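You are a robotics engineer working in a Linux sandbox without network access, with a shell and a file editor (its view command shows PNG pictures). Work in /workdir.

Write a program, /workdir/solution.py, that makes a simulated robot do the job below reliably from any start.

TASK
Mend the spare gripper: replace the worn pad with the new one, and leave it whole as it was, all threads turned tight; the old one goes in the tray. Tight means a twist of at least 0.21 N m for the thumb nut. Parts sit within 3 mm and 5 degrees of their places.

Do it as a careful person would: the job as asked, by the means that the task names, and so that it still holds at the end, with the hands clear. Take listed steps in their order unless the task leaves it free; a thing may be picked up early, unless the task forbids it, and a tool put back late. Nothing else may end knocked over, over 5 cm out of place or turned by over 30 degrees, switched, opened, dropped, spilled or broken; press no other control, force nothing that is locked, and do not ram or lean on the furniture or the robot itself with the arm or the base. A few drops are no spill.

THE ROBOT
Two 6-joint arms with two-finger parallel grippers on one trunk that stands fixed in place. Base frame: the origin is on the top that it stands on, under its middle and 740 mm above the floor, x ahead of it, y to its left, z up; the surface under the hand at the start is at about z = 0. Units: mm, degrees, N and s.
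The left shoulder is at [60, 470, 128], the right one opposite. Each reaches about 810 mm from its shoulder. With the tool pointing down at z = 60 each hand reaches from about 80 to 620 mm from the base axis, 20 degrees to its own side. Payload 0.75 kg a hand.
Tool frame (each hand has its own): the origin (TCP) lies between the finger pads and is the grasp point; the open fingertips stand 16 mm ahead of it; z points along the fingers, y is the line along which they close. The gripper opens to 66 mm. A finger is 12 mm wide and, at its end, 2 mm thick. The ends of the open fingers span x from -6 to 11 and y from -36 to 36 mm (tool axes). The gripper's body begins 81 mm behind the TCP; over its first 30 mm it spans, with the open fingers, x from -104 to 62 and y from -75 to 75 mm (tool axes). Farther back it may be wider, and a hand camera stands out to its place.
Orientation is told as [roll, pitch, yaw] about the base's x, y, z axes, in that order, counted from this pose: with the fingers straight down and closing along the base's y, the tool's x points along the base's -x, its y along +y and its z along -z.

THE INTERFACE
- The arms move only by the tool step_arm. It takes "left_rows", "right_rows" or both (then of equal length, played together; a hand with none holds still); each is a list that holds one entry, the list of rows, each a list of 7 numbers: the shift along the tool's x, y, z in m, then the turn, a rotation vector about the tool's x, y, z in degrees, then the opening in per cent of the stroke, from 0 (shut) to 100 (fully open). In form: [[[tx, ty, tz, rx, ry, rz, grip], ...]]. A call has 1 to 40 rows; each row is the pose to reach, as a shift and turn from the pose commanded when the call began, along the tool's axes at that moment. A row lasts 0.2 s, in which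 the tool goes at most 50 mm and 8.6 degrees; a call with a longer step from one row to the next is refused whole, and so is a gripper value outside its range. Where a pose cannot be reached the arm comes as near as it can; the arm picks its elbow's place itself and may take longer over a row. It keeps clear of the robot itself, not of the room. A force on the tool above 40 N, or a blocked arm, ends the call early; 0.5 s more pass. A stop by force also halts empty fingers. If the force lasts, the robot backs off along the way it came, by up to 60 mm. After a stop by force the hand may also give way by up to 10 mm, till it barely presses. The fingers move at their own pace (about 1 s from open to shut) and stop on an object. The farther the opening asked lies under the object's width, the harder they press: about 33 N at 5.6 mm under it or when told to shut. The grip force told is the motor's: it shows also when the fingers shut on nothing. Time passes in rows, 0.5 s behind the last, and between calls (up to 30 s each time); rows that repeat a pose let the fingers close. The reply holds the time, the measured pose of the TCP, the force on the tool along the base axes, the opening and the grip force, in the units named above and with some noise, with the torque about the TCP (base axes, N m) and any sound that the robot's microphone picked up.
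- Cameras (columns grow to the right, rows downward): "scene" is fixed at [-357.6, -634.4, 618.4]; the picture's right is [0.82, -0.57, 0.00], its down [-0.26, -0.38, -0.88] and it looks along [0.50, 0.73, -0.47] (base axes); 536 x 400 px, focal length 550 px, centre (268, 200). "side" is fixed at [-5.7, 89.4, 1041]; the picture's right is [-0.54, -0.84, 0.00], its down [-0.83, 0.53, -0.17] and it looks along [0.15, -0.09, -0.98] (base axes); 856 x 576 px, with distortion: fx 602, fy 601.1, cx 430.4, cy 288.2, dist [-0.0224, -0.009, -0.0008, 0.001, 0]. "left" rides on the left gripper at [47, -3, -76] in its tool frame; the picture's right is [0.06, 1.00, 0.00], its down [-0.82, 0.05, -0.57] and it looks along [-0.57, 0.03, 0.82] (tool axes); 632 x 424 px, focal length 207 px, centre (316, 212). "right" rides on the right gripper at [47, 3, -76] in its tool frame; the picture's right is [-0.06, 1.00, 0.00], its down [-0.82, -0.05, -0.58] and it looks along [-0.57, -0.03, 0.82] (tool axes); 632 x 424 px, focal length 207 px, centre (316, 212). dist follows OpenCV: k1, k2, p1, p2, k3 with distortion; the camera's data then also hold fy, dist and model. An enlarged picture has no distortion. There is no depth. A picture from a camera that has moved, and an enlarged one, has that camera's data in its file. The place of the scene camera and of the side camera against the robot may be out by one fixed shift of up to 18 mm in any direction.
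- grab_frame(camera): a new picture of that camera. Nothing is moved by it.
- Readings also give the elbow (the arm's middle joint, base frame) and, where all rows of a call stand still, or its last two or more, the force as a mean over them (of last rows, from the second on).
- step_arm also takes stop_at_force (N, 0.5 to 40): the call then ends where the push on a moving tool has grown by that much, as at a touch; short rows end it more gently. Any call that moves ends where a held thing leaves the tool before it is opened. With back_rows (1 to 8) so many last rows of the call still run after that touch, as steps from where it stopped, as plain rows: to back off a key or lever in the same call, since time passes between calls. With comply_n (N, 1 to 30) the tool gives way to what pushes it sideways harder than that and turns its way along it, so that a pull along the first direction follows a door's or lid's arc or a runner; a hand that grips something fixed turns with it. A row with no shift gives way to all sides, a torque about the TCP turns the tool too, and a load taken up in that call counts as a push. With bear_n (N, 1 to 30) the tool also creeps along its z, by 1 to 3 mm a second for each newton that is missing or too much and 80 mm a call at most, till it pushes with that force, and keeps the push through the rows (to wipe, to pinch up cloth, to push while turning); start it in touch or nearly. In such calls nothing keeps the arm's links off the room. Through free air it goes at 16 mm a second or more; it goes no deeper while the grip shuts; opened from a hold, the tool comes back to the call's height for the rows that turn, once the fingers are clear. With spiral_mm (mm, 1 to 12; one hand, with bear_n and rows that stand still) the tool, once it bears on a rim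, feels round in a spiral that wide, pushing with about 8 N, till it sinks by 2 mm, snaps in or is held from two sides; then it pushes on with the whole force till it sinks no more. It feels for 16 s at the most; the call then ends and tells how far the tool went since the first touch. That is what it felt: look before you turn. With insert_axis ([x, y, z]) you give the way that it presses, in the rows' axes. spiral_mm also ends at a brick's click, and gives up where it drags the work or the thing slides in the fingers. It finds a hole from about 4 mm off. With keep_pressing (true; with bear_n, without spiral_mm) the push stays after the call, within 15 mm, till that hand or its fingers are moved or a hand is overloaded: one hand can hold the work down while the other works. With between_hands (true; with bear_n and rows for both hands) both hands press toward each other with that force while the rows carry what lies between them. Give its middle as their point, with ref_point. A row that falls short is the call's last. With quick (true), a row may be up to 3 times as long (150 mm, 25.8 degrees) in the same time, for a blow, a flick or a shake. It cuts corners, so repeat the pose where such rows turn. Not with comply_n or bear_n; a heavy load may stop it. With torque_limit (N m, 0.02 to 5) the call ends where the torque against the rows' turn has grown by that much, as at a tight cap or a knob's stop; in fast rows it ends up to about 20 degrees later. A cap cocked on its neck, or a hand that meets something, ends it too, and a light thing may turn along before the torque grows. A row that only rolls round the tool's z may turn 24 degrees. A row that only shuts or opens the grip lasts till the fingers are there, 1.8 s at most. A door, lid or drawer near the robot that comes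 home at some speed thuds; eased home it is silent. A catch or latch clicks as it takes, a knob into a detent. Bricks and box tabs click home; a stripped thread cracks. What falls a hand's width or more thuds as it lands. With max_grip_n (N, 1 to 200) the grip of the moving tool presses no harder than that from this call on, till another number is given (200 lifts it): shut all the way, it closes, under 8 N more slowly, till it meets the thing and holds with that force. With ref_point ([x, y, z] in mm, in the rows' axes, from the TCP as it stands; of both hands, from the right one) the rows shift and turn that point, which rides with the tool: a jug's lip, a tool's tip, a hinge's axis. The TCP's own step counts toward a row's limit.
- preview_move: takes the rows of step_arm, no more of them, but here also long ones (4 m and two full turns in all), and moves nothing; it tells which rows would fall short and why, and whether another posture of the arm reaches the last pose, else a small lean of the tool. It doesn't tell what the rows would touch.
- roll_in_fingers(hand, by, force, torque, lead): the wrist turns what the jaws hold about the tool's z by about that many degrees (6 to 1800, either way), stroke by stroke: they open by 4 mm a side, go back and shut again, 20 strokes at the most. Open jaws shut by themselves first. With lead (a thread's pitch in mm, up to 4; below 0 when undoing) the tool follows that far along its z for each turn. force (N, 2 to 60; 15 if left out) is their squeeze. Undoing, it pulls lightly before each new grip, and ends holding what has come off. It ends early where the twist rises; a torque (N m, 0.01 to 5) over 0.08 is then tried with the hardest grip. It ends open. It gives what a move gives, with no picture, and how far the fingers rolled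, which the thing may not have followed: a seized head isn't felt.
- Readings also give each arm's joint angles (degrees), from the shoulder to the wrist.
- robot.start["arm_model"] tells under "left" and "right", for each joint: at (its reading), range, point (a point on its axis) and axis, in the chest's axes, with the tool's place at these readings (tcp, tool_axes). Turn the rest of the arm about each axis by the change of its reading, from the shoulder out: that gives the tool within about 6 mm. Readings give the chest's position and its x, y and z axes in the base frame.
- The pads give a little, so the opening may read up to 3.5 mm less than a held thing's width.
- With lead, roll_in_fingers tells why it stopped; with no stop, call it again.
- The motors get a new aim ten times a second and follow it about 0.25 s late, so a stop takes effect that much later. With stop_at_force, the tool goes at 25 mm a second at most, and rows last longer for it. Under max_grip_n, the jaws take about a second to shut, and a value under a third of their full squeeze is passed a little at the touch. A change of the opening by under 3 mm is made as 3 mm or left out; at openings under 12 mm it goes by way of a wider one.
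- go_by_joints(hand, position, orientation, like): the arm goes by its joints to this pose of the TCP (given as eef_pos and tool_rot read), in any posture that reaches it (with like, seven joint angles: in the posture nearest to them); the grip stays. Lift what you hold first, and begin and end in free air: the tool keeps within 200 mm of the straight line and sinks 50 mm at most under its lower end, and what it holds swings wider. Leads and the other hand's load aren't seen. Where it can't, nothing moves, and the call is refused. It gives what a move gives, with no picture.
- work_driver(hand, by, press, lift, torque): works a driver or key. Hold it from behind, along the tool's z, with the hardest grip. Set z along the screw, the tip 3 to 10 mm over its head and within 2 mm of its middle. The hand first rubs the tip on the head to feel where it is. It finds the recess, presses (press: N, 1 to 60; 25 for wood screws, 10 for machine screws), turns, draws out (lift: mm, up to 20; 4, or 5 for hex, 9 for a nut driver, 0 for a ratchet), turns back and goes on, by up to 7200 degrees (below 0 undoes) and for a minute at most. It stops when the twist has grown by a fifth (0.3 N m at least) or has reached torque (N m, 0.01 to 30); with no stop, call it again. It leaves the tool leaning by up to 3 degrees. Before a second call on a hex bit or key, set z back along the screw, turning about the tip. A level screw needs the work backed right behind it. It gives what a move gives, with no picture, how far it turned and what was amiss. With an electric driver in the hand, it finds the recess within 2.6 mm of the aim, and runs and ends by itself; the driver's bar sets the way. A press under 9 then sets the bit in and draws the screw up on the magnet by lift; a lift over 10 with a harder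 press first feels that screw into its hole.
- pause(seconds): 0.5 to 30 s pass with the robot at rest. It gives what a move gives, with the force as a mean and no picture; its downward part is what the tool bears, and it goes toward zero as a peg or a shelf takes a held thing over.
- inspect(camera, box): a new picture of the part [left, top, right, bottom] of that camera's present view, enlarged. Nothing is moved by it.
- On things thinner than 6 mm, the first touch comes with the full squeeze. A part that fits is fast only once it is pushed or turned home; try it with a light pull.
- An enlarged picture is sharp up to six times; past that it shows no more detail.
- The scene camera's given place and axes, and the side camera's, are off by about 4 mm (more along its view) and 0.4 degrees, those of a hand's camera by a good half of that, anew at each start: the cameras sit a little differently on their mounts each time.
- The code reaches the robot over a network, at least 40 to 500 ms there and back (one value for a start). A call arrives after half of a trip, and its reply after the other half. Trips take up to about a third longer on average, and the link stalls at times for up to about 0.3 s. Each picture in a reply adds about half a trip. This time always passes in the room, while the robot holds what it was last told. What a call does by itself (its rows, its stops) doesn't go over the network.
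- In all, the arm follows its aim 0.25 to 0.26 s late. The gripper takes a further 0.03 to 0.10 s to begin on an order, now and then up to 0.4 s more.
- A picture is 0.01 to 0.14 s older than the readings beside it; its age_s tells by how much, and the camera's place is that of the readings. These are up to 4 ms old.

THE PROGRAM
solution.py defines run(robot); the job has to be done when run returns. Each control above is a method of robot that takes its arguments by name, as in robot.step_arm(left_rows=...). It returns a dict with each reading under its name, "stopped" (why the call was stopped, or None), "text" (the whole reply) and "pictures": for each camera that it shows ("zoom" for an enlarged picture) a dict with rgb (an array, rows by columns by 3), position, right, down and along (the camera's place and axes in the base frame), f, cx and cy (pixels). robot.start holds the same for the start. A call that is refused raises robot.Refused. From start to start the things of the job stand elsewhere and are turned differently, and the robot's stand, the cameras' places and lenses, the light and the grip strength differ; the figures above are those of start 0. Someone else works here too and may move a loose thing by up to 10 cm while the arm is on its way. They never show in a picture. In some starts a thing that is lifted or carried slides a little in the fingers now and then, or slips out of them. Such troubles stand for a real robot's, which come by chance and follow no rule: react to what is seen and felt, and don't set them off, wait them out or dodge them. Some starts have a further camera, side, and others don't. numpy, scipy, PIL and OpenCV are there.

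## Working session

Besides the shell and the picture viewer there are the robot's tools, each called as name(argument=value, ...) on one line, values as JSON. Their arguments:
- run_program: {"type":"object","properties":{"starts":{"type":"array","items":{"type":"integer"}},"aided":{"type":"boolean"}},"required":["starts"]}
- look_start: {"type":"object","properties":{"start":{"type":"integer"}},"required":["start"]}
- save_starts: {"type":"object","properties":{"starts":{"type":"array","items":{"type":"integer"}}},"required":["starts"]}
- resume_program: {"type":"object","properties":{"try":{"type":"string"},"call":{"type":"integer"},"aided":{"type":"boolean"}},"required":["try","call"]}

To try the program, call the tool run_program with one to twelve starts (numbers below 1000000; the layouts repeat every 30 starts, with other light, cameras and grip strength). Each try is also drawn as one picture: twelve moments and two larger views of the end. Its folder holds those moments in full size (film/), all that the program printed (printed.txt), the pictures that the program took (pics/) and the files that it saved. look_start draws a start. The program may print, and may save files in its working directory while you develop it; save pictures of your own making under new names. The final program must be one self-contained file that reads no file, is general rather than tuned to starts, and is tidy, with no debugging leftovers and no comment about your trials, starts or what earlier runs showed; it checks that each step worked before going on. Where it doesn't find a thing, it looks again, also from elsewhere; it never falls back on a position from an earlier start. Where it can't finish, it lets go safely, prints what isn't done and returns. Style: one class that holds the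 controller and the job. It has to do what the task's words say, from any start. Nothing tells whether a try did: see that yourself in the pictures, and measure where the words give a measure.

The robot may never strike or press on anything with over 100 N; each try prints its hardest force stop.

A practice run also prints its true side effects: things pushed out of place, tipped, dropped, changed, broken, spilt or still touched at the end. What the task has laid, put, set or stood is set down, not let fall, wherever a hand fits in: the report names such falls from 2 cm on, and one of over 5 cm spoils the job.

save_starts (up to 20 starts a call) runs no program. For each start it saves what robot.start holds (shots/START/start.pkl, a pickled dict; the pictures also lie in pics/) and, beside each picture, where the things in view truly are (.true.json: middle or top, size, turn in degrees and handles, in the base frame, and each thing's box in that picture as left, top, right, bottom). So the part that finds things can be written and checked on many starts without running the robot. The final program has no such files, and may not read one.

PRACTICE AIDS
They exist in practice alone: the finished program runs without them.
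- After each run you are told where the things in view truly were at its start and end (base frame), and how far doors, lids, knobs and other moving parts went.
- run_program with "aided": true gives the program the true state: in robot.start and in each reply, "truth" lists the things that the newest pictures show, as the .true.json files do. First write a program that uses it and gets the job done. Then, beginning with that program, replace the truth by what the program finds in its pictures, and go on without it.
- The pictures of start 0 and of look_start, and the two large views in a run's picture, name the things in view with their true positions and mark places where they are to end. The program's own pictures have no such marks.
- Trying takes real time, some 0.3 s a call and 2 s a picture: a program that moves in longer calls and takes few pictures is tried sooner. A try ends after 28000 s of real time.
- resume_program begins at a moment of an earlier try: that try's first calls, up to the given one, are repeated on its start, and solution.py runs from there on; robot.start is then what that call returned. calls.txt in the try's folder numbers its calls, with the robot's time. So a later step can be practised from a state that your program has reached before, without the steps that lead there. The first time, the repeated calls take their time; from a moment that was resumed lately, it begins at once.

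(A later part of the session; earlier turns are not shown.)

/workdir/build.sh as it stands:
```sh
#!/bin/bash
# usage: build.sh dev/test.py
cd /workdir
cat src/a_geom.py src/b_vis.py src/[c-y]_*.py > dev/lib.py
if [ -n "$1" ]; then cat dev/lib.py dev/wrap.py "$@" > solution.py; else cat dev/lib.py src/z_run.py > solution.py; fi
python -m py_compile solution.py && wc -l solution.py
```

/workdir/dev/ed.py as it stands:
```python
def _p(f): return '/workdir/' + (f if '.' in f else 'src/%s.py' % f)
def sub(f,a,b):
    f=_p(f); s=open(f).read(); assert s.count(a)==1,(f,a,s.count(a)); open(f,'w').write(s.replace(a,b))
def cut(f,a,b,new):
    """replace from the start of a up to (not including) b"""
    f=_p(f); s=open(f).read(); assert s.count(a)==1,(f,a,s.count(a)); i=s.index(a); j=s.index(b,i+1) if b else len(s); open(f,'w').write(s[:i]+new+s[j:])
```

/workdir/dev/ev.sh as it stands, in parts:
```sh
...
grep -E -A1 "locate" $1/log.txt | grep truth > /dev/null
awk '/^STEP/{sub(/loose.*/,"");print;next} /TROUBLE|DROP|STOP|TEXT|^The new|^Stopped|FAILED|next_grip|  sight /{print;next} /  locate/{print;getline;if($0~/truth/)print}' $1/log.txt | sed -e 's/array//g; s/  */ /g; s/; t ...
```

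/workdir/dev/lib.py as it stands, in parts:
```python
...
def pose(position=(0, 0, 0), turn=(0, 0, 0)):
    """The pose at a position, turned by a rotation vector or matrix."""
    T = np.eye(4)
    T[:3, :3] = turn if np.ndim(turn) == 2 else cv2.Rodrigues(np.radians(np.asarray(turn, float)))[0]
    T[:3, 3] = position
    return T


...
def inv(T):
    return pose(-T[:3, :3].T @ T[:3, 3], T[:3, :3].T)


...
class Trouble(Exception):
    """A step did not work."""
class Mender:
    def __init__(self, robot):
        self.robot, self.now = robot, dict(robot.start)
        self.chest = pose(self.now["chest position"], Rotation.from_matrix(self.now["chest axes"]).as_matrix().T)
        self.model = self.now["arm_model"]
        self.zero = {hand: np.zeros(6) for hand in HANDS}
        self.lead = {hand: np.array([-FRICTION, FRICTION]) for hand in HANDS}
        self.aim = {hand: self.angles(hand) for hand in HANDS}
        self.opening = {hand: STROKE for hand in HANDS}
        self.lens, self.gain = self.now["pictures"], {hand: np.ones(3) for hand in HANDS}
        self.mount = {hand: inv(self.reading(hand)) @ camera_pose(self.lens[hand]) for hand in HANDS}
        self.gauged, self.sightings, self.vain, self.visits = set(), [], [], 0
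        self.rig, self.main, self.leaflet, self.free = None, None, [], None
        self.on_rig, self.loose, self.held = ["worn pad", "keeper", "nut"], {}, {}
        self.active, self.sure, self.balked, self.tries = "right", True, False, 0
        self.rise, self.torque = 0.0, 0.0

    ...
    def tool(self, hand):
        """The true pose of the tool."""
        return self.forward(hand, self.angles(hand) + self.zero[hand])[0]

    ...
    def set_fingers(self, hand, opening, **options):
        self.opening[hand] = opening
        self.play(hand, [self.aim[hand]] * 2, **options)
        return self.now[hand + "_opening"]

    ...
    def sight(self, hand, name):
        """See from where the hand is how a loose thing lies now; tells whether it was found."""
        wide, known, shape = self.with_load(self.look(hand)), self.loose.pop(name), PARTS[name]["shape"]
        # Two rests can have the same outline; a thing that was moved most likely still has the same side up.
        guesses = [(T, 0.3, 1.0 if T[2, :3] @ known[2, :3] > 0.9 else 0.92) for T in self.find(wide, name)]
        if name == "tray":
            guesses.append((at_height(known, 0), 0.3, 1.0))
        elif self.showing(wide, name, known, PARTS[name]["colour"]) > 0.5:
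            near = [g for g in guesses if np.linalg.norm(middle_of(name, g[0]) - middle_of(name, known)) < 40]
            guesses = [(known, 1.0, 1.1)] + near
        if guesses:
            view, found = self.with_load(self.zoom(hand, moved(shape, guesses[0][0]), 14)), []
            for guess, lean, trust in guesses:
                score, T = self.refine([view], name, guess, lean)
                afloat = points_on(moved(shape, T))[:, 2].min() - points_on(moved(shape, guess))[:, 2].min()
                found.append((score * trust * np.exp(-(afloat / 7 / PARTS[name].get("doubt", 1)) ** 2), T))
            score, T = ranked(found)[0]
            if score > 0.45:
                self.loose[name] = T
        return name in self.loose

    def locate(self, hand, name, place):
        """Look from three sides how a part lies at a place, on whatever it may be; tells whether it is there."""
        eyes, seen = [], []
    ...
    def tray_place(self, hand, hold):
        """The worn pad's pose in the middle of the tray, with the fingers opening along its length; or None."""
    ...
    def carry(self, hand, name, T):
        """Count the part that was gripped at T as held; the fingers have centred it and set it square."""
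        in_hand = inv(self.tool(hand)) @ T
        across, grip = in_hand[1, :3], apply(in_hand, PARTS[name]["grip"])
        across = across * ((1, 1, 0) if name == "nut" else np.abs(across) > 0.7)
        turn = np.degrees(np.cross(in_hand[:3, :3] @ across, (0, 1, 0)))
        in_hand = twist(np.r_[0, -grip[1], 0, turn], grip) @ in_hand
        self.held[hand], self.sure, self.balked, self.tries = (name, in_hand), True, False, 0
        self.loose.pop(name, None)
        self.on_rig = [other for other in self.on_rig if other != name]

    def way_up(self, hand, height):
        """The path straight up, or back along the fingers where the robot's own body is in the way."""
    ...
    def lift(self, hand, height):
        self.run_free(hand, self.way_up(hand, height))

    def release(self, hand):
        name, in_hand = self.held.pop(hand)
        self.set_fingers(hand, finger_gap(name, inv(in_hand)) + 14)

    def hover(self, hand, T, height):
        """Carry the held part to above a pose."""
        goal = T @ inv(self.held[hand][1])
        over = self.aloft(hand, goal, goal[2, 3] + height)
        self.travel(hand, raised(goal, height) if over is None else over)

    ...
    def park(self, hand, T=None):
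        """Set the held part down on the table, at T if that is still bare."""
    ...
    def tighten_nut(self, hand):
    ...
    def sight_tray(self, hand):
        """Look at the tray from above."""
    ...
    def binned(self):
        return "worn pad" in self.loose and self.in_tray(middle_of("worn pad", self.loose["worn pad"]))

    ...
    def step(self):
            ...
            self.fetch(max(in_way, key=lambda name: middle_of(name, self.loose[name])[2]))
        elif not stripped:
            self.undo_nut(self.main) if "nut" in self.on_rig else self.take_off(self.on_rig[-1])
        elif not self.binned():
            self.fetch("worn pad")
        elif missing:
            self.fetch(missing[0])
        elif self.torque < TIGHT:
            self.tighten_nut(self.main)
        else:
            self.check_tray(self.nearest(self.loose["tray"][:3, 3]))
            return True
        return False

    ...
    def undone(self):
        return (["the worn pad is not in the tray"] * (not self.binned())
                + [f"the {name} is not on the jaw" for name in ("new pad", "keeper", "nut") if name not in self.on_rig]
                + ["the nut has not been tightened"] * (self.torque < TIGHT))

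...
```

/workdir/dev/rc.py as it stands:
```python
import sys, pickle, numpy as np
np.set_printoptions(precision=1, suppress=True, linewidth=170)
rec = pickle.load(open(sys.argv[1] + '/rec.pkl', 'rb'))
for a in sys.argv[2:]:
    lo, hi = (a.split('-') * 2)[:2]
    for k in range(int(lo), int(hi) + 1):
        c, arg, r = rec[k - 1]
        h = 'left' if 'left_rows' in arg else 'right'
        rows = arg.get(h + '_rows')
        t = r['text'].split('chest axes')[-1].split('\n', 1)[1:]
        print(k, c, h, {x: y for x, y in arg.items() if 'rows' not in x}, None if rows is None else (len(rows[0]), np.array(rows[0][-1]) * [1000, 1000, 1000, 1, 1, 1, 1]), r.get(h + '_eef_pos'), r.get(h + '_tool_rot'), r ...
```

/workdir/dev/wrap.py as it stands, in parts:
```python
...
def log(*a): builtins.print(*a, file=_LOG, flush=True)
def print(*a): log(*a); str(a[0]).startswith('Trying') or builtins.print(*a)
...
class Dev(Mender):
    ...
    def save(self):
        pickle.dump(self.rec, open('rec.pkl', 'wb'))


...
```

```bash
cd /workdir/dev && PYTHONPATH=. python - <<'EOF'
from ed import *
sub('c_arm', '''self.on_rig, self.loose, self.held = ["worn pad", "keeper", "nut"], {}, {}''', '''self.on_rig, self.loose, self.held, self.laid = ["worn pad", "keeper", "nut"], {}, {}, set()''')
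sub('f_job', '''        self.loose.pop(name, None)
        self.on_rig = [other for other in self.on_rig if other != name]
''', '''        self.loose.pop(name, None)
        self.laid.discard(name)
        self.on_rig = [other for other in self.on_rig if other != name]
''')
sub('f_job', '''            self.loose[name] = T
        self.release(hand)
        self.lift(hand, 50)
''', '''            self.loose[name] = T
        self.release(hand)
        self.laid.add(name)
        self.lift(hand, 50)
''')
sub('f_job', '''            self.tighten_nut(self.main)
        else:
''', '''            self.tighten_nut(self.main)
        elif "worn pad" not in self.laid:       # it has fallen into the tray, and is still to be set down there
            self.fetch("worn pad")
        else:
''')
sub('f_job', '''        return (["the worn pad is not in the tray"] * (not self.binned())
''', '''        return (["the worn pad is not set down in the tray"] * (not self.binned() or "worn pad" not in self.laid)
''')
EOF
cat > tray.py <<'EOF'
class Done(Exception): pass
class TrayTest(Dev):
    cycles, armed = 0, True
    def fetch(self, name):
        if name == 'new pad':
            if 'worn pad' in self.laid:
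                log('CYCLE done', self.cycles, 't', self.now['time'], 'calls', self.ncall)
                if self.cycles >= NCYC: raise Done
                self.armed = True
            name = 'worn pad'
        return super().fetch(name)
    def discard(self, hand):
        if not self.armed: return super().discard(hand)
        self.armed = False; self.cycles += 1
        self.sight_tray(hand)
        T = self.tray_place(hand, inv(self.held[hand][1]))
        if T is None: self.armed = True; self.cycles -= 1; return self.park(hand)
        off = self.loose['tray'][:3, :3] @ np.r_[self.rng.uniform(-35, 35), self.rng.uniform(-25, 25), 0]
        self.hover(hand, pose(off) @ T @ pose(turn=self.rng.normal(0, 6, 3)), self.rng.uniform(55, 130))
        self.held.pop(hand); self.set_fingers(hand, self.now[hand + '_opening'] + 10); self.set_fingers(hand, 0)
        log('DROP worn pad', self.tool(hand)[:3, 3]); raise Trouble('the worn pad has slipped (let fall)')
NCYC = 3
def run(robot):
    m = TrayTest(robot); m.rng = np.random.default_rng(int(abs(np.sum(m.now['left_eef_pos'])) * 10) + 5)
    try: m.run()
    except TooLong: print('Stopped: too long')
    except Done: print('cycles done', m.cycles)
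    finally: m.save()
EOF
cd /workdir && ./build.sh dev/tray.py && awk 'length>120{print FILENAME": "FNR": "length}' dev/lib.py
```

```text
2038 solution.py
```

run_program(starts=[302,276,278,281,285,298], aided=true)

```text
start 302: the program ran to its end; ended at 571 s after 303 calls; force stops 0; side effects: none; picture: runs/063_start302/film.png
truly, at the start (base frame, mm): finger pad middle [270.0, 124.0, 88.0], turned 90.0 degrees; pad keeper middle [270.0, 162.0, 93.0], turned 90.0 degrees; new pad middle [135.0, 52.0, 26.0], turned -46.0 degrees; pad keeper middle [270.0, -22.0, 93.0], turned -90.0 degrees; thumb nut middle [270.0, 168.0, 107.0], turned -90.0 degrees; thumb nut middle [270.0, -28.0, 107.0], turned -90.0 degrees; worn pad middle [270.0, 16.0, 88.0], turned -90.0 degrees; scrap tray top [151.0, -179.0, 4.0], turned -89.0 degrees; leaflet middle [469.0, -28.0, 133.0], turned -91.0 degrees; tray middle [151.0, -179.0, 15.0], turned -89.0 degrees
truly, at the end (base frame, mm): finger pad middle [270.0, 124.0, 88.0], turned 90.0 degrees; pad keeper middle [270.0, 162.0, 93.0], turned 90.0 degrees; new pad middle [135.0, 52.0, 26.0], turned -46.0 degrees; pad keeper middle [277.0, -162.0, 5.0], turned 1.0 degrees; thumb nut middle [270.0, 168.0, 107.0], turned -90.0 degrees; thumb nut middle [136.0, -59.0, 9.0], turned 14.0 degrees; worn pad middle [148.0, -180.0, 18.0], turned -179.0 degrees; scrap tray top [151.0, -182.0, 4.0], turned -89.0 degrees; tray middle [151.0, -182.0, 15.0], turned -89.0 degrees; leaflet middle [469.0, -28.0, 133.0], turned -91.0 degrees
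cycles done 3

start 276: the program ran to its end; ended at 621 s after 277 calls; force stops 0; side effects: grip pad worn was dropped, not set down; picture: runs/063_start276/film.png
truly, at the start (base frame, mm): finger pad middle [170.0, 74.0, 88.0], turned 90.0 degrees; pad keeper middle [170.0, 112.0, 93.0], turned 90.0 degrees; new pad middle [165.0, 240.0, 26.0], turned -92.0 degrees; pad keeper middle [170.0, -72.0, 93.0], turned -90.0 degrees; thumb nut middle [170.0, 118.0, 107.0], turned -90.0 degrees; thumb nut middle [170.0, -78.0, 107.0], turned -90.0 degrees; worn pad middle [170.0, -34.0, 88.0], turned -90.0 degrees; scrap tray top [74.0, -249.0, 4.0], turned -60.0 degrees; leaflet middle [400.0, 33.0, 133.0], turned -100.0 degrees; tray middle [74.0, -249.0, 15.0], turned -60.0 degrees; work gloves middle [502.0, 459.0, 13.0], turned -102.0 degrees
truly, at the end (base frame, mm): finger pad middle [170.0, 74.0, 88.0], turned 90.0 degrees; pad keeper middle [170.0, 112.0, 93.0], turned 90.0 degrees; new pad middle [165.0, 240.0, 26.0], turned -92.0 degrees; pad keeper middle [181.0, -312.0, 5.0], turned 139.0 degrees; thumb nut middle [170.0, 118.0, 107.0], turned -90.0 degrees; thumb nut middle [201.0, -201.0, 9.0], turned -167.0 degrees; worn pad middle [85.0, -242.0, 18.0], turned -151.0 degrees; scrap tray top [73.0, -248.0, 4.0], turned -61.0 degrees; tray middle [73.0, -248.0, 15.0], turned -61.0 degrees; leaflet middle [400.0, 33.0, 133.0], turned -100.0 degrees; work gloves middle [502.0, 459.0, 13.0], turned -102.0 degrees
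cycles done 3

start 278: the program ran to its end; ended at 1634 s after 767 calls; force stops 0; side effects: grip pad worn was dropped, not set down; picture: runs/063_start278/film.png
truly, at the start (base frame, mm): finger pad middle [170.0, 74.0, 88.0], turned 90.0 degrees; pad keeper middle [170.0, 112.0, 93.0], turned 90.0 degrees; new pad middle [16.0, 321.0, 26.0], turned 97.0 degrees; pad keeper middle [170.0, -72.0, 93.0], turned -90.0 degrees; thumb nut middle [170.0, 118.0, 107.0], turned -90.0 degrees; thumb nut middle [170.0, -78.0, 107.0], turned -90.0 degrees; worn pad middle [170.0, -34.0, 88.0], turned -90.0 degrees; scrap tray top [56.0, -265.0, 4.0], turned -102.0 degrees; leaflet middle [451.0, -54.0, 133.0], turned -93.0 degrees; work gloves middle [502.0, 459.0, 13.0], turned -102.0 degrees; tray middle [56.0, -265.0, 15.0], turned -102.0 degrees
truly, at the end (base frame, mm): finger pad middle [170.0, 74.0, 88.0], turned 90.0 degrees; pad keeper middle [170.0, 112.0, 93.0], turned 90.0 degrees; new pad middle [16.0, 321.0, 26.0], turned 97.0 degrees; pad keeper middle [196.0, -295.0, 5.0], turned -89.0 degrees; thumb nut middle [170.0, 118.0, 107.0], turned -90.0 degrees; thumb nut middle [195.0, -215.0, 9.0], turned -78.0 degrees; worn pad middle [137.0, -311.0, 21.0], turned -106.0 degrees; scrap tray top [118.0, -283.0, 4.0], turned -99.0 degrees; tray middle [118.0, -283.0, 15.0], turned -99.0 degrees; leaflet middle [451.0, -54.0, 133.0], turned -93.0 degrees
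Stopped, because the worn pad was not found. Not done: the worn pad is not set down in the tray; the new pad is not on the jaw; the keeper is not on the jaw; the nut is not on the jaw; the nut has not been tightened.

start 281: the program ran to its end; ended at 719 s after 353 calls; force stops 0; side effects: none; picture: runs/063_start281/film.png
truly, at the start (base frame, mm): finger pad middle [320.0, 74.0, 88.0], turned 90.0 degrees; pad keeper middle [320.0, 112.0, 93.0], turned 90.0 degrees; new pad middle [116.0, 183.0, 26.0], turned -141.0 degrees; pad keeper middle [320.0, -72.0, 93.0], turned -90.0 degrees; thumb nut middle [320.0, 118.0, 107.0], turned -90.0 degrees; thumb nut middle [320.0, -78.0, 107.0], turned -90.0 degrees; worn pad middle [320.0, -34.0, 88.0], turned -90.0 degrees; scrap tray top [320.0, -236.0, 4.0], turned -90.0 degrees; tray middle [320.0, -236.0, 15.0], turned -90.0 degrees; leaflet middle [594.0, -39.0, 133.0], turned -79.0 degrees
truly, at the end (base frame, mm): finger pad middle [320.0, 74.0, 88.0], turned 90.0 degrees; pad keeper middle [320.0, 112.0, 93.0], turned 90.0 degrees; new pad middle [116.0, 183.0, 26.0], turned -141.0 degrees; pad keeper middle [172.0, -223.0, 5.0], turned -90.0 degrees; thumb nut middle [320.0, 118.0, 107.0], turned -90.0 degrees; thumb nut middle [213.0, -162.0, 9.0], turned -62.0 degrees; worn pad middle [357.0, -246.0, 21.0], turned -1.0 degrees; scrap tray top [358.0, -245.0, 4.0], turned -89.0 degrees; tray middle [358.0, -245.0, 15.0], turned -89.0 degrees; leaflet middle [594.0, -39.0, 133.0], turned -79.0 degrees
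cycles done 3

start 285: the program ran to its end; ended at 542 s after 285 calls; force stops 0; side effects: none; picture: runs/063_start285/film.png
truly, at the start (base frame, mm): finger pad middle [270.0, 124.0, 88.0], turned 90.0 degrees; pad keeper middle [270.0, 162.0, 93.0], turned 90.0 degrees; new pad middle [147.0, 136.0, 26.0], turned -134.0 degrees; pad keeper middle [270.0, -22.0, 93.0], turned -90.0 degrees; thumb nut middle [270.0, 168.0, 107.0], turned -90.0 degrees; thumb nut middle [270.0, -28.0, 107.0], turned -90.0 degrees; worn pad middle [270.0, 16.0, 88.0], turned -90.0 degrees; scrap tray top [155.0, -194.0, 4.0], turned -119.0 degrees; tray middle [155.0, -194.0, 15.0], turned -119.0 degrees; leaflet middle [572.0, 40.0, 133.0], turned -79.0 degrees; work gloves middle [602.0, 509.0, 13.0], turned -102.0 degrees
truly, at the end (base frame, mm): finger pad middle [270.0, 124.0, 88.0], turned 90.0 degrees; pad keeper middle [270.0, 162.0, 93.0], turned 90.0 degrees; new pad middle [147.0, 136.0, 26.0], turned -134.0 degrees; pad keeper middle [276.0, -197.0, 5.0], turned 136.0 degrees; thumb nut middle [270.0, 168.0, 107.0], turned -90.0 degrees; thumb nut middle [139.0, -40.0, 9.0], turned 15.0 degrees; worn pad middle [160.0, -195.0, 30.0], turned -28.0 degrees; scrap tray top [155.0, -194.0, 4.0], turned -119.0 degrees; tray middle [155.0, -194.0, 15.0], turned -119.0 degrees
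cycles done 3

start 298: the program ran to its end; ended at 498 s after 270 calls; force stops 0; side effects: none; picture: runs/063_start298/film.png
truly, at the start (base frame, mm): finger pad middle [270.0, -26.0, 88.0], turned 90.0 degrees; pad keeper middle [270.0, 12.0, 93.0], turned 90.0 degrees; new pad middle [214.0, 157.0, 26.0], turned -88.0 degrees; pad keeper middle [270.0, -172.0, 93.0], turned -90.0 degrees; thumb nut middle [270.0, 18.0, 107.0], turned -90.0 degrees; thumb nut middle [270.0, -178.0, 107.0], turned -90.0 degrees; worn pad middle [270.0, -134.0, 88.0], turned -90.0 degrees; scrap tray top [240.0, -358.0, 4.0], turned -86.0 degrees; leaflet middle [453.0, -207.0, 133.0], turned -89.0 degrees; tray middle [240.0, -358.0, 15.0], turned -86.0 degrees
truly, at the end (base frame, mm): finger pad middle [270.0, -26.0, 88.0], turned 90.0 degrees; pad keeper middle [270.0, 12.0, 93.0], turned 90.0 degrees; new pad middle [214.0, 157.0, 26.0], turned -88.0 degrees; pad keeper middle [140.0, -184.0, 5.0], turned -89.0 degrees; thumb nut middle [270.0, 18.0, 107.0], turned -90.0 degrees; thumb nut middle [124.0, -263.0, 9.0], turned -59.0 degrees; worn pad middle [242.0, -356.0, 30.0], turned 5.0 degrees; scrap tray top [239.0, -358.0, 4.0], turned -86.0 degrees; tray middle [239.0, -358.0, 15.0], turned -86.0 degrees; leaflet middle [453.0, -207.0, 133.0], turned -89.0 degrees
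cycles done 3
```

```bash
cd /workdir && cp dev/final_v5.py solution.py && for s in 276 281; do echo "=== $s"; awk '/DROP/{f=1} f' runs/063_start$s/log.txt | grep -E "TROUBLE|DROP|STOP|TEXT|CYCLE|next_grip|  sight |locate|truth|  lower|  held" | sed -e 's/array//g; s/  */ /g; s/; the commanded pose is now the measured one//' | cut -c1-170 | tail -48; done
```

```text
=== 276
 sight right tray (([ 71.66, -245.34, 1.73]), 'yaw 118.4 tilt 0.0')
 truth tray [72.0, -247.0, 15.0] -61.0 0 mine-true [-0.35 1.66 1.73] yaw 89.4 tilt 0.0
 TEXT 185 heard: thud
DROP worn pad [ 77.24 -260.73 174.8 ]
TROUBLE 186 the worn pad has slipped (let fall)
 locate worn pad [ 82.73 -261.08 30.73] (([ 82.12, -262.61, 29.87]), 'yaw 115.5 tilt 0.3') 8 [0.85, 0.83, 0.61, 0.61] cpu 10 fit 59
 truth worn pad [87.0, -263.0, 30.0] 26.0 0 mine-true [-0.82 2.32 0.9 ] yaw -0.5 tilt 0.3
 next_grip worn pad right GRIP 0s yaw 90 tilt 0 None
 sight right worn pad (([ 80.17, -263.5 , 4.69]), 'yaw 115.8 tilt 0.6')
 truth worn pad [87.0, -263.0, 30.0] 26.0 0 mine-true [-1.25 2.36 0.75] yaw -0.2 tilt 0.6
 next_grip worn pad right GRIP 0s yaw 90 tilt 0 None
 held True worn pad [-0.05 -0.27 31.21] tool z in part [-0.01 -0.01 -1. ] open 39.2
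 truth worn pad [86.0, -263.0, 71.0] 26.0 0 mine-true [-0.71 1.54 0.57] yaw -0.1 tilt 0.3
 sight right tray (([ 72.1 , -246.76, -3.51]), 'yaw 118.3 tilt 0.0')
 truth tray [73.0, -248.0, 15.0] -61.0 0 mine-true [-0.89 1.24 -3.51] yaw 89.3 tilt 0.0
 held True worn pad [-0.1 -0.3 31.28] tool z in part [-0.01 -0.01 -1. ] open 39.2
 truth worn pad [76.0, -247.0, 84.0] 29.0 0 mine-true [-1.13 1.55 0.65] yaw -0.4 tilt 0.1
 lower 1 [ 0.2 -0.37 -4.22 -0.12 0.05 -0.14] F [-0.9, -1.6, 9.0] None
 sight right tray (([ 72.33, -245.85, 1.71]), 'yaw 118.3 tilt 0.0')
 truth tray [73.0, -248.0, 15.0] -61.0 0 mine-true [-0.67 2.15 1.71] yaw 89.3 tilt 0.0
CYCLE done 2 t 487.4 calls 222
 next_grip worn pad right GRIP 0s yaw 90 tilt 0 None
 sight right worn pad (([ 70.5 , -246.88, 4.49]), 'yaw 118.8 tilt 0.6')
 truth worn pad [78.0, -246.0, 30.0] 29.0 0 mine-true [-2.06 2.24 0.55] yaw -0.2 tilt 0.6
 next_grip worn pad right GRIP 0s yaw 90 tilt 0 None
 held True worn pad [-0.12 -0.06 31.89] tool z in part [-0.01 -0. -1. ] open 39.2
 truth worn pad [77.0, -245.0, 71.0] 29.0 0 mine-true [-1.79 1.4 0.21] yaw 0.2 tilt 0.2
 sight right tray (([ 72.6 , -245.69, 1.69]), 'yaw 118.4 tilt 0.0')
 truth tray [73.0, -248.0, 15.0] -61.0 0 mine-true [-0.41 2.3 1.69] yaw 89.4 tilt 0.0
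 TEXT 236 heard: thud
DROP worn pad [ 73.01 -242.2 161.91]
TROUBLE 237 the worn pad has slipped (let fall)
 locate worn pad [ 103.35 -220.07 30.71] (([ 102.4 , -222.6 , 33.15]), 'yaw 119.7 tilt 68.3') 24 [0.69, 0.69, 0.62, 0.58] cpu 22 fit 83
 truth worn pad [105.0, -223.0, 29.0] 29.0 68 mine-true [-0.32 1.65 0.35] yaw 0.7 tilt 68.3
 next_grip worn pad right GRIP 0s yaw 90 tilt 90 None
 sight right worn pad (([ 79.79, -232.72, 26.24]), 'yaw 119.6 tilt 68.2')
 truth worn pad [105.0, -223.0, 29.0] 29.0 68 mine-true [-1.5 2.25 0.84] yaw 0.6 tilt 68.2
 next_grip worn pad right GRIP 0s yaw 90 tilt 90 None
 held True worn pad [-0.11 -5.24 38.19] tool z in part [-0. -1. 0.01] open 39.2
 truth worn pad [105.0, -224.0, 67.0] 29.0 69 mine-true [-1.75 1.75 1.4 ] yaw 0.0 tilt 68.7
 sight right tray (([ 72.85, -245.5 , 1.75]), 'yaw 118.4 tilt 0.0')
 truth tray [73.0, -248.0, 15.0] -61.0 0 mine-true [-0.16 2.5 1.75] yaw 89.4 tilt 0.0
 held True worn pad [-0.11 -5.22 38.4 ] tool z in part [-0. -1. -0.] open 39.2
 truth worn pad [74.0, -247.0, 80.0] -63.0 90 mine-true [-0.92 2.06 1.26] yaw 73.9 tilt 89.5
 lower 4 [-0.31 -0.04 1.25 0.66 0.09 -0.1 ] F [-0.6, -3.2, 4.2] None
 sight right tray (([ 72.71, -245.45, 1.77]), 'yaw 118.3 tilt 0.0')
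 truth tray [73.0, -248.0, 15.0] -61.0 0 mine-true [-0.29 2.54 1.77] yaw 89.3 tilt 0.0
CYCLE done 3 t 619.3 calls 277
=== 281
 sight right worn pad (([ 302.85, -234.57, 13.87]), 'yaw -3.4 tilt 90.0')
 truth worn pad [320.0, -236.0, 21.0] -180.0 90 mine-true [ 8.85 1.54 -0.63] yaw 86.6 tilt 90.0
 locate worn pad [ 398.03 -253.97 25. ] (([ 398.21, -250.17, 15.88]), 'yaw 105.8 tilt 90.1') 24 [0.57, 0.5, 0.49, 0.47] cpu 22 fit 92
 truth worn pad [390.0, -251.0, 21.0] -132.0 90 mine-true [ 9.22 0.83 -0.62] yaw 147.8 tilt 90.1
 next_grip worn pad right GRIP 0s yaw 90 tilt 90 None
 sight right worn pad None
 locate worn pad [ 397.83 -254.46 25. ] (([ 398.3 , -250.44, 16.23]), 'yaw -119.6 tilt 90.0') 24 [0.57, 0.48, 0.46, 0.46] cpu 21 fit 100
 truth worn pad [390.0, -251.0, 21.0] -132.0 90 mine-true [ 9.29 0.56 -0.27] yaw -77.6 tilt 90.0
 next_grip worn pad right GRIP 0s yaw 90 tilt 90 None
 sight right worn pad (([ 372.72, -248.79, 13.99]), 'yaw -149.7 tilt 90.0')
 truth worn pad [390.0, -251.0, 21.0] -132.0 90 mine-true [ 8.72 2.16 -0.5 ] yaw -107.7 tilt 90.0
 next_grip worn pad right GRIP 0s yaw 90 tilt 90 None
 held True worn pad [-0.12 5.93 36.52] tool z in part [ 0. 1. -0.] open 39.0
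 truth worn pad [388.0, -250.0, 58.0] 0.0 91 mine-true [ 8.67 0.78 -0.47] yaw -20.6 tilt 90.4
 sight right tray (([ 373.01, -244.14, 0.59]), 'yaw 89.8 tilt 0.0')
 truth tray [364.0, -245.0, 15.0] -91.0 0 mine-true [9.02 0.86 0.59] yaw 90.8 tilt 0.0
 sight right tray (([ 373.12, -244.66, 0.53]), 'yaw 89.7 tilt 0.0')
 truth tray [364.0, -245.0, 15.0] -91.0 0 mine-true [9.13 0.35 0.53] yaw 90.7 tilt 0.0
 held True worn pad [-0.04 5.26 36.09] tool z in part [ 0. 1. -0.1] open 39.0
 truth worn pad [153.0, -121.0, 78.0] -105.0 86 mine-true [8.53 1.73 0.33] yaw 5.7 tilt 85.0
 lower 2 [-2.6 1.7 -1.65 0.27 0.81 -0.46] F [-1.5, -1.8, 4.5] None
 next_grip worn pad right GRIP 0s yaw 90 tilt 90 None
 sight right worn pad (([ 163.77, -146.73, 10.73]), 'yaw 27.8 tilt 90.0')
 truth worn pad [155.0, -123.0, 17.0] -90.0 90 mine-true [8.41 2.27 0.25] yaw 27.8 tilt 90.0
 next_grip worn pad right GRIP 0s yaw 90 tilt 90 None
 held True worn pad [-0.07 3.83 37.55] tool z in part [-0. 1. -0.] open 39.0
 truth worn pad [156.0, -124.0, 55.0] 90.0 90 mine-true [8.61 1.48 0.35] yaw -93.7 tilt 90.0
 sight right tray (([ 372.83, -244.32, 0.16]), 'yaw 89.8 tilt 0.0')
 truth tray [364.0, -245.0, 15.0] -91.0 0 mine-true [8.84 0.68 0.16] yaw 90.8 tilt 0.0
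 TEXT 310 heard: thud
DROP worn pad [ 339.55 -233.02 129.85]
TROUBLE 311 the worn pad has slipped (let fall)
 locate worn pad [ 376.59 -225.91 29.15] (([ 378.3 , -220.86, 15.67]), 'yaw -111.5 tilt 90.0') 8 [0.88, 0.87, 0.79, 0.79] cpu 10 fit 150
 truth worn pad [369.0, -223.0, 21.0] 96.0 90 mine-true [ 8.83 1.25 -0.83] yaw 62.5 tilt 90.0
 next_grip worn pad right GRIP 0s yaw 90 tilt 90 None
 sight right worn pad (([ 389.75, -198.78, 14.23]), 'yaw -44.6 tilt 90.1')
 truth worn pad [369.0, -223.0, 21.0] 96.0 90 mine-true [ 8.59 1.24 -0.29] yaw 129.4 tilt 90.1
 next_grip worn pad right GRIP 0s yaw 90 tilt 90 None
 held True worn pad [-0.01 4.57 37.21] tool z in part [0. 1. 0.] open 39.0
 truth worn pad [371.0, -222.0, 59.0] -143.0 90 mine-true [ 8.49 1.14 -0.87] yaw -53.8 tilt 90.0
 sight right tray (([ 366.88, -244.75, -0.18]), 'yaw 91.0 tilt 0.0')
 truth tray [358.0, -245.0, 15.0] -89.0 0 mine-true [ 8.89 0.25 -0.18] yaw 90.0 tilt 0.0
 held True worn pad [-0.03 4.15 37.1 ] tool z in part [ 0.01 1. -0.01] open 39.0
 truth worn pad [357.0, -244.0, 81.0] -35.0 90 mine-true [ 9.13 1.26 -1.24] yaw 32.0 tilt 88.6
 lower 4 [ 0.26 -0.27 0.28 0.21 -0.1 0.18] F [-1.4, -1.0, 3.6] None
 sight right tray (([ 366.86, -244.8 , -0.16]), 'yaw 90.9 tilt 0.1')
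 truth tray [358.0, -245.0, 15.0] -89.0 0 mine-true [ 8.88 0.21 -0.16] yaw 89.9 tilt 0.1
CYCLE done 3 t 717.9 calls 353
```

```bash
cd /workdir && awk '/DROP/{f=1} f' runs/063_start278/log.txt | grep -E "TROUBLE|DROP|STOP|TEXT|CYCLE|next_grip|  sight |locate|truth (worn|tray)" | sed -e 's/array//g; s/  */ /g; s/; the commanded pose is now the measured one//' | cut -c1-150 | head -70
```

```text
DROP worn pad [ 24.99 -280.89 168.53]
TROUBLE 144 the worn pad has slipped (let fall)
 locate worn pad [ 16.07 -289.87 31.58] (([ 15.9 , -291.23, 31.21]), 'yaw 79.7 tilt 0.5') 8 [0.86, 0.86, 0.3, 0.22] cpu 10 fit 35
 truth worn pad [18.0, -292.0, 30.0] -9.0 0 mine-true [ 2.32 -0.04 2.23] yaw -1.3 tilt 0.5
 next_grip worn pad right GRIP 0s yaw 90 tilt 0 None
 sight right worn pad (([ 13.27, -290.81, 6.4 ]), 'yaw 80.2 tilt 0.7')
 truth worn pad [18.0, -292.0, 30.0] -9.0 0 mine-true [ 1.62 -0.22 2.4 ] yaw -0.8 tilt 0.7
 next_grip worn pad right GRIP 0s yaw 90 tilt 0 None
 truth worn pad [16.0, -290.0, 72.0] -9.0 0 mine-true [ 1.87 -0.54 1.88] yaw -0.7 tilt 1.0
 sight right tray (([ 60.08, -266.89, 2.47]), 'yaw 77.0 tilt 0.0')
 truth tray [56.0, -265.0, 15.0] -102.0 0 mine-true [ 4.08 -1.89 2.47] yaw 89.0 tilt 0.0
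 truth worn pad [62.0, -266.0, 91.0] -13.0 0 mine-true [ 3.24 -2.27 1.67] yaw 0.1 tilt 0.1
 sight right tray (([ 60.33, -266.71, 2.64]), 'yaw 77.1 tilt 0.1')
 truth tray [56.0, -265.0, 15.0] -102.0 0 mine-true [ 4.33 -1.73 2.64] yaw 89.1 tilt 0.1
CYCLE done 1 t 365.4 calls 188
 next_grip worn pad right GRIP 0s yaw 90 tilt 0 None
 sight right worn pad (([ 57.87, -267.91, 6.33]), 'yaw 76.3 tilt 0.1')
 truth worn pad [61.0, -267.0, 30.0] -13.0 0 mine-true [ 3.12 -2.48 2.35] yaw -0.7 tilt 0.1
 next_grip worn pad right GRIP 0s yaw 90 tilt 0 None
 truth worn pad [60.0, -266.0, 71.0] -14.0 0 mine-true [ 3.34 -2.78 1.57] yaw 0.1 tilt 0.3
 sight right tray (([ 60.12, -266.84, 2.59]), 'yaw 77.0 tilt 0.1')
 truth tray [56.0, -265.0, 15.0] -102.0 0 mine-true [ 4.12 -1.86 2.59] yaw 89.0 tilt 0.1
 TEXT 202 heard: thud
DROP worn pad [ 68.3 -296.81 152.86]
TROUBLE 203 the worn pad has slipped (let fall)
 locate worn pad [ 47.64 -306.22 31.55] (([ 46.43, -304.54, 31.35]), 'yaw 66.3 tilt 0.5') 8 [0.86, 0.86, 0.54, 0.26] cpu 10 fit 66
 truth worn pad [48.0, -305.0, 30.0] -23.0 0 mine-true [ 2.55 -1.36 2.35] yaw -0.7 tilt 0.5
 next_grip worn pad right GRIP 0s yaw -0 tilt 0 None
 sight right worn pad (([ 44.19, -304.62, 6.95]), 'yaw 66.8 tilt 0.5')
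 truth worn pad [48.0, -305.0, 30.0] -23.0 0 mine-true [ 2.09 -2.37 2.95] yaw -0.2 tilt 0.5
 next_grip worn pad right GRIP 0s yaw -0 tilt 0 None
 truth worn pad [46.0, -304.0, 70.0] -23.0 0 mine-true [ 1.9 -2.09 1.79] yaw -0.6 tilt 0.4
 sight right tray (([ 59.58, -268.35, 2.39]), 'yaw 76.7 tilt 0.0')
 truth tray [55.0, -266.0, 15.0] -103.0 0 mine-true [ 4.59 -2.35 2.39] yaw 89.7 tilt 0.0
 truth worn pad [57.0, -262.0, 90.0] 78.0 1 mine-true [ 3.01 -2.2 1.81] yaw -0.7 tilt 0.2
 sight right tray (([ 59.47, -268.03, 2.67]), 'yaw 76.7 tilt 0.1')
 truth tray [55.0, -266.0, 15.0] -103.0 0 mine-true [ 4.47 -2.05 2.67] yaw 89.7 tilt 0.1
CYCLE done 2 t 471.8 calls 245
 next_grip worn pad right GRIP 0s yaw -90 tilt 0 None
 sight right worn pad (([ 59.18, -269.74, 5.9 ]), 'yaw 166.3 tilt 0.5')
 truth worn pad [58.0, -262.0, 30.0] 77.0 0 mine-true [ 2.74 -1.66 1.96] yaw -0.7 tilt 0.5
 next_grip worn pad right GRIP 0s yaw -90 tilt 0 None
 truth worn pad [59.0, -262.0, 70.0] 76.0 0 mine-true [ 2.84 -2.38 1.24] yaw -0.1 tilt 0.5
 sight right tray (([ 59.43, -268.2 , 2.31]), 'yaw 76.6 tilt 0.0')
 truth tray [55.0, -266.0, 15.0] -103.0 0 mine-true [ 4.43 -2.2 2.31] yaw 89.6 tilt 0.0
 TEXT 259 heard: thud
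DROP worn pad [ 44.06 -271.16 176. ]
TROUBLE 260 the worn pad has slipped (let fall)
 locate worn pad [ 71.97 -303.38 31.3 ] (([ 71.38, -300.24, 16.99]), 'yaw 14.8 tilt 90.1') 8 [0.84, 0.83, 0.75, 0.73] cpu 10 fit 97
 truth worn pad [69.0, -298.0, 21.0] -134.0 90 mine-true [ 3.39 -2.3 0.49] yaw 58.8 tilt 90.1
 next_grip worn pad right DRAG 3s yaw 90 tilt 75 (([ 114.02, -317.34, 15.01]), 'tilt 90')
 sight right worn pad (([ 46.26, -301.6 , 14.28]), 'yaw 30.7 tilt 90.1')
 truth worn pad [69.0, -298.0, 21.0] -134.0 90 mine-true [ 3.25 -4.63 -0.27] yaw 74.7 tilt 90.1
 locate worn pad [ 139.6 -322.78 25. ] None 24 [0.36, 0.36, 0.35, 0.35] cpu 22 fit 105
 truth worn pad [137.0, -311.0, 21.0] -106.0 90 mine-true [ 2.6 -18.28 30. ] yaw 16.0 tilt 0.0
TROUBLE 346 the worn pad was not found
 locate worn pad [ 137.1 -324.79 25. ] None 24 [0.4, 0.38, 0.37, 0.34] cpu 24 fit 106
 truth worn pad [137.0, -311.0, 21.0] -106.0 90 mine-true [ 0.1 -20.29 30. ] yaw 16.0 tilt 0.0
TROUBLE 404 the worn pad was not found
 locate worn pad [ 137.1 -325.09 25. ] None 24 [0.4, 0.37, 0.36, 0.33] cpu 27 fit 107
 truth worn pad [137.0, -311.0, 21.0] -106.0 90 mine-true [ 0.1 -20.59 30. ] yaw 16.0 tilt 0.0
TROUBLE 462 the worn pad was not found
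 locate worn pad [ 136.94 -324.99 25. ] None 24 [0.38, 0.38, 0.35, 0.32] cpu 24 fit 108
 truth worn pad [137.0, -311.0, 21.0] -106.0 90 mine-true [ -0.06 -20.49 30. ] yaw 16.0 tilt 0.0
TROUBLE 520 the worn pad was not found
 locate worn pad [ 136.82 -324.75 25. ] None 24 [0.4, 0.38, 0.36, 0.35] cpu 24 fit 109
 truth worn pad [137.0, -311.0, 21.0] -106.0 90 mine-true [ -0.18 -20.25 30. ] yaw 16.0 tilt 0.0
TROUBLE 580 the worn pad was not found
 locate worn pad [ 137.24 -324.76 25. ] None 24 [0.35, 0.35, 0.34, 0.34] cpu 25 fit 110
 truth worn pad [137.0, -311.0, 21.0] -106.0 90 mine-true [ 0.24 -20.26 30. ] yaw 16.0 tilt 0.0
```

```bash
cd /workdir && python dev/rc.py runs/063_start276 262-277 | cut -c1-250; echo; for s in 302 285 298; do echo "=== $s"; awk '/DROP/{f=1} f' runs/063_start$s/log.txt | grep -E -A1 "locate|next_grip|  lower|TROUBLE|STOP" | grep -E "locate|next_grip|lower|TROUBLE|STOP|truth" | sed -e 's/array//g; s/  */ /g; s/mine-true.*//' | uniq | cut -c1-120 | tail -16; done
```

```text
262 step_arm right {} (25, array([  -1.8,    6.5, -110.9,  -22.4,  -12. ,  115.7,    0. ])) [67.7, -247.3, 190.1] [0.2, -1.4, 89.8] [-0.3, 0.6, -1.7] 39.2 None 
263 grab_frame right {'camera': 'right'} None None None None None None 
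264 inspect right {'camera': 'right', 'box': [161, 6, 454, 203]} None None None None None None 
265 step_arm right {} (25, array([  -3.6,  -12.9,   97.6,   -0.9,    1.3, -118.3,    0. ])) [77.9, -237.6, 98.8] [-0.9, 0.9, -152.2] [-0.6, 0.9, -0.6] 39.2 None 
266 inspect right {'camera': 'right', 'box': [194, 123, 425, 278]} None None None None None None 
267 step_arm right {} (7, array([ 0.2,  1.5, 47.1,  0.1, -0.5,  0.5,  0. ])) [78.6, -237.3, 53.4] [-1.4, 0.8, -152.5] [0.1, 0.2, 0.1] 39.2 None 
268 step_arm right {'stop_at_force': 15} (6, array([ 0.1,  0.6, 10.8, -0.2, -0.2,  0.2,  0. ])) [79.0, -236.0, 41.9] [-1.1, 0.7, -152.5] [-0.7, 0.3, 0.4] 39.2 None 
269 step_arm right {'stop_at_force': 15} (1, array([ 1. , -3.8, -0.8,  0.2,  0.4, -0.3,  0. ])) [79.0, -236.4, 40.7] [-0.9, 0.5, -152.6] [-0.1, -0.8, -0.1] 39.2 None 
270 step_arm right {'stop_at_force': 15} (1, array([-0.3,  0.4,  1.3, -0.3, -0.2,  0. ,  0. ])) [79.2, -237.6, 39.1] [-0.5, 0.2, -152.6] [-0.4, -2.0, 0.5] 39.2 None 
271 step_arm right {'stop_at_force': 15} (1, array([-0.3,  0.4,  1.3, -0.3, -0.2,  0. ,  0. ])) [79.2, -237.6, 38.6] [-0.4, 0.2, -152.6] [-0.6, -3.2, 4.2] 39.2 None 
272 step_arm right {} (2, array([ 0. ,  0. ,  0. ,  0. ,  0. ,  0. , 81.8])) [79.2, -237.4, 38.6] [-0.4, 0.2, -152.6] [-0.5, 0.6, -0.2] 54.0 None 
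273 step_arm right {} (14, array([  1.1,  -2.7, -55.3,   1. ,   0.5,  -0.1,  81.8])) [79.3, -237.3, 88.2] [-0.5, 0.3, -152.3] [-0.2, -0.5, -0.7] 54.0 None 
274 step_arm right {} (25, array([ -15. ,    3. , -102.2,    0.6,   -0.6,  118.1,  100. ])) [67.6, -247.7, 191.1] [0.2, -1.4, 89.6] [0.0, 0.3, -0.4] 66.0 None 
275 grab_frame right {'camera': 'right'} None None None None None None 
276 inspect right {'camera': 'right', 'box': [163, 9, 453, 203]} None None None None None None 
277 grab_frame right {'camera': 'right'} None None None None None None 

=== 302
 truth worn pad [185.0, -147.0, 28.0] 2.0 71 
 next_grip worn pad right GRIP 0s yaw 90 tilt 75 None
 lower 2 [-0.89 -0.79 -0.93 -0.32 -0.2 -0.12] F [0.0, -2.7, 4.9] None
 next_grip worn pad right GRIP 0s yaw 90 tilt 90 None
 next_grip worn pad right GRIP 0s yaw 90 tilt 120 None
TROUBLE 203 the worn pad has slipped (let fall)
 locate worn pad [ 152.86 -194.8 28.44] (([ 154.22, -194.09, 21.54]), 'yaw -83.2 tilt 115.1') 8 [0.84, 0.84, 0.31, 0.3] 
 truth worn pad [149.0, -196.0, 18.0] -173.0 115 
 next_grip worn pad right GRIP 0s yaw 90 tilt 120 None
 lower 4 [-1.28 0.76 0.03 0.16 0.13 0.76] F [-1.1, -2.8, 8.5] None
 next_grip worn pad right GRIP 0s yaw 90 tilt 120 None
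TROUBLE 264 the worn pad has slipped (let fall)
 locate worn pad [ 160.62 -198.35 28.15] (([ 160.21, -197.88, 21.71]), 'yaw -97.3 tilt 115.2') 8 [0.83, 0.76, 0.47, 0.46
 truth worn pad [155.0, -200.0, 18.0] 173.0 115 
 next_grip worn pad right GRIP 0s yaw 90 tilt 120 None
 lower 4 [ 0.15 0.3 0.09 0.34 0.13 -0.05] F [0.3, -2.6, 4.5] None
=== 285
 truth worn pad [155.0, -202.0, 30.0] -13.0 0 
 next_grip worn pad right GRIP 1s yaw 90 tilt 0 None
 lower 5 [-0.47 -0.42 0.82 0.08 0.01 0.5 ] F [-1.1, -3.5, 10.7] None
 next_grip worn pad right GRIP 0s yaw 90 tilt 0 None
 next_grip worn pad right GRIP 1s yaw 90 tilt 0 None
TROUBLE 188 the worn pad has slipped (let fall)
 locate worn pad [ 155.1 -203.91 29.43] (([ 154.32, -205.49, 29.55]), 'yaw 27.2 tilt 0.1') 24 [0.69, 0.69, 0.68, 0.42] c
 truth worn pad [156.0, -208.0, 30.0] -62.0 0 
 next_grip worn pad right GRIP 1s yaw 90 tilt 0 None
 lower 4 [-0.2 -0.52 0.61 0.21 -0. -0.04] F [-1.6, -0.8, 3.7] None
 next_grip worn pad right GRIP 1s yaw 90 tilt 0 None
TROUBLE 244 the worn pad has slipped (let fall)
 locate worn pad [ 117.77 -203.23 29.55] (([ 119.18, -203.13, 29.52]), 'yaw 10.0 tilt 0.2') 8 [0.88, 0.87, 0.57, 0.56] c
 truth worn pad [119.0, -206.0, 30.0] -80.0 0 
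 next_grip worn pad right GRIP 0s yaw 90 tilt 0 None
 lower 5 [-1.34 -0.92 0.63 0.64 -0.1 -0.24] F [-1.2, -2.1, 5.4] None
=== 298
 locate worn pad [ 269.06 -352.25 25.21] (([ 266.51, -355.32, 29.96]), 'yaw 150.8 tilt 0.3') 8 [0.77, 0.77, 0.55, 0.28] 
 truth worn pad [270.0, -354.0, 30.0] 61.0 0 
 next_grip worn pad right GRIP 0s yaw 90 tilt 0 None
 lower 5 [ 0.7 -0.39 0.28 0.42 -0.89 0.09] F [-1.9, -2.2, 7.8] None
 next_grip worn pad right GRIP 0s yaw 90 tilt 0 None
TROUBLE 183 the worn pad has slipped (let fall)
 locate worn pad [ 223.59 -339.82 25.4 ] (([ 222.84, -344.62, 31.23]), 'yaw 107.0 tilt 0.1') 24 [0.68, 0.68, 0.41, 0.4] 
 truth worn pad [228.0, -345.0, 30.0] 17.0 0 
 next_grip worn pad right GRIP 0s yaw -90 tilt 0 None
 lower 4 [-0.43 -0.4 0.4 0.5 -0.82 0.04] F [-2.8, -1.5, 6.4] None
 next_grip worn pad right GRIP 0s yaw 90 tilt 0 None
TROUBLE 236 the worn pad has slipped out of the fingers
 locate worn pad [ 232.47 -363.34 30.83] (([ 233.08, -363.37, 30.2 ]), 'yaw -9.7 tilt 0.1') 8 [0.79, 0.79, 0.48, 0.48] c
 truth worn pad [234.0, -370.0, 30.0] -99.0 0 
 next_grip worn pad right GRIP 0s yaw 90 tilt 0 None
 lower 1 [-0.5 -0.12 -4.66 -0.07 -0.03 -0. ] F [-1.5, -1.0, 10.0] None
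```

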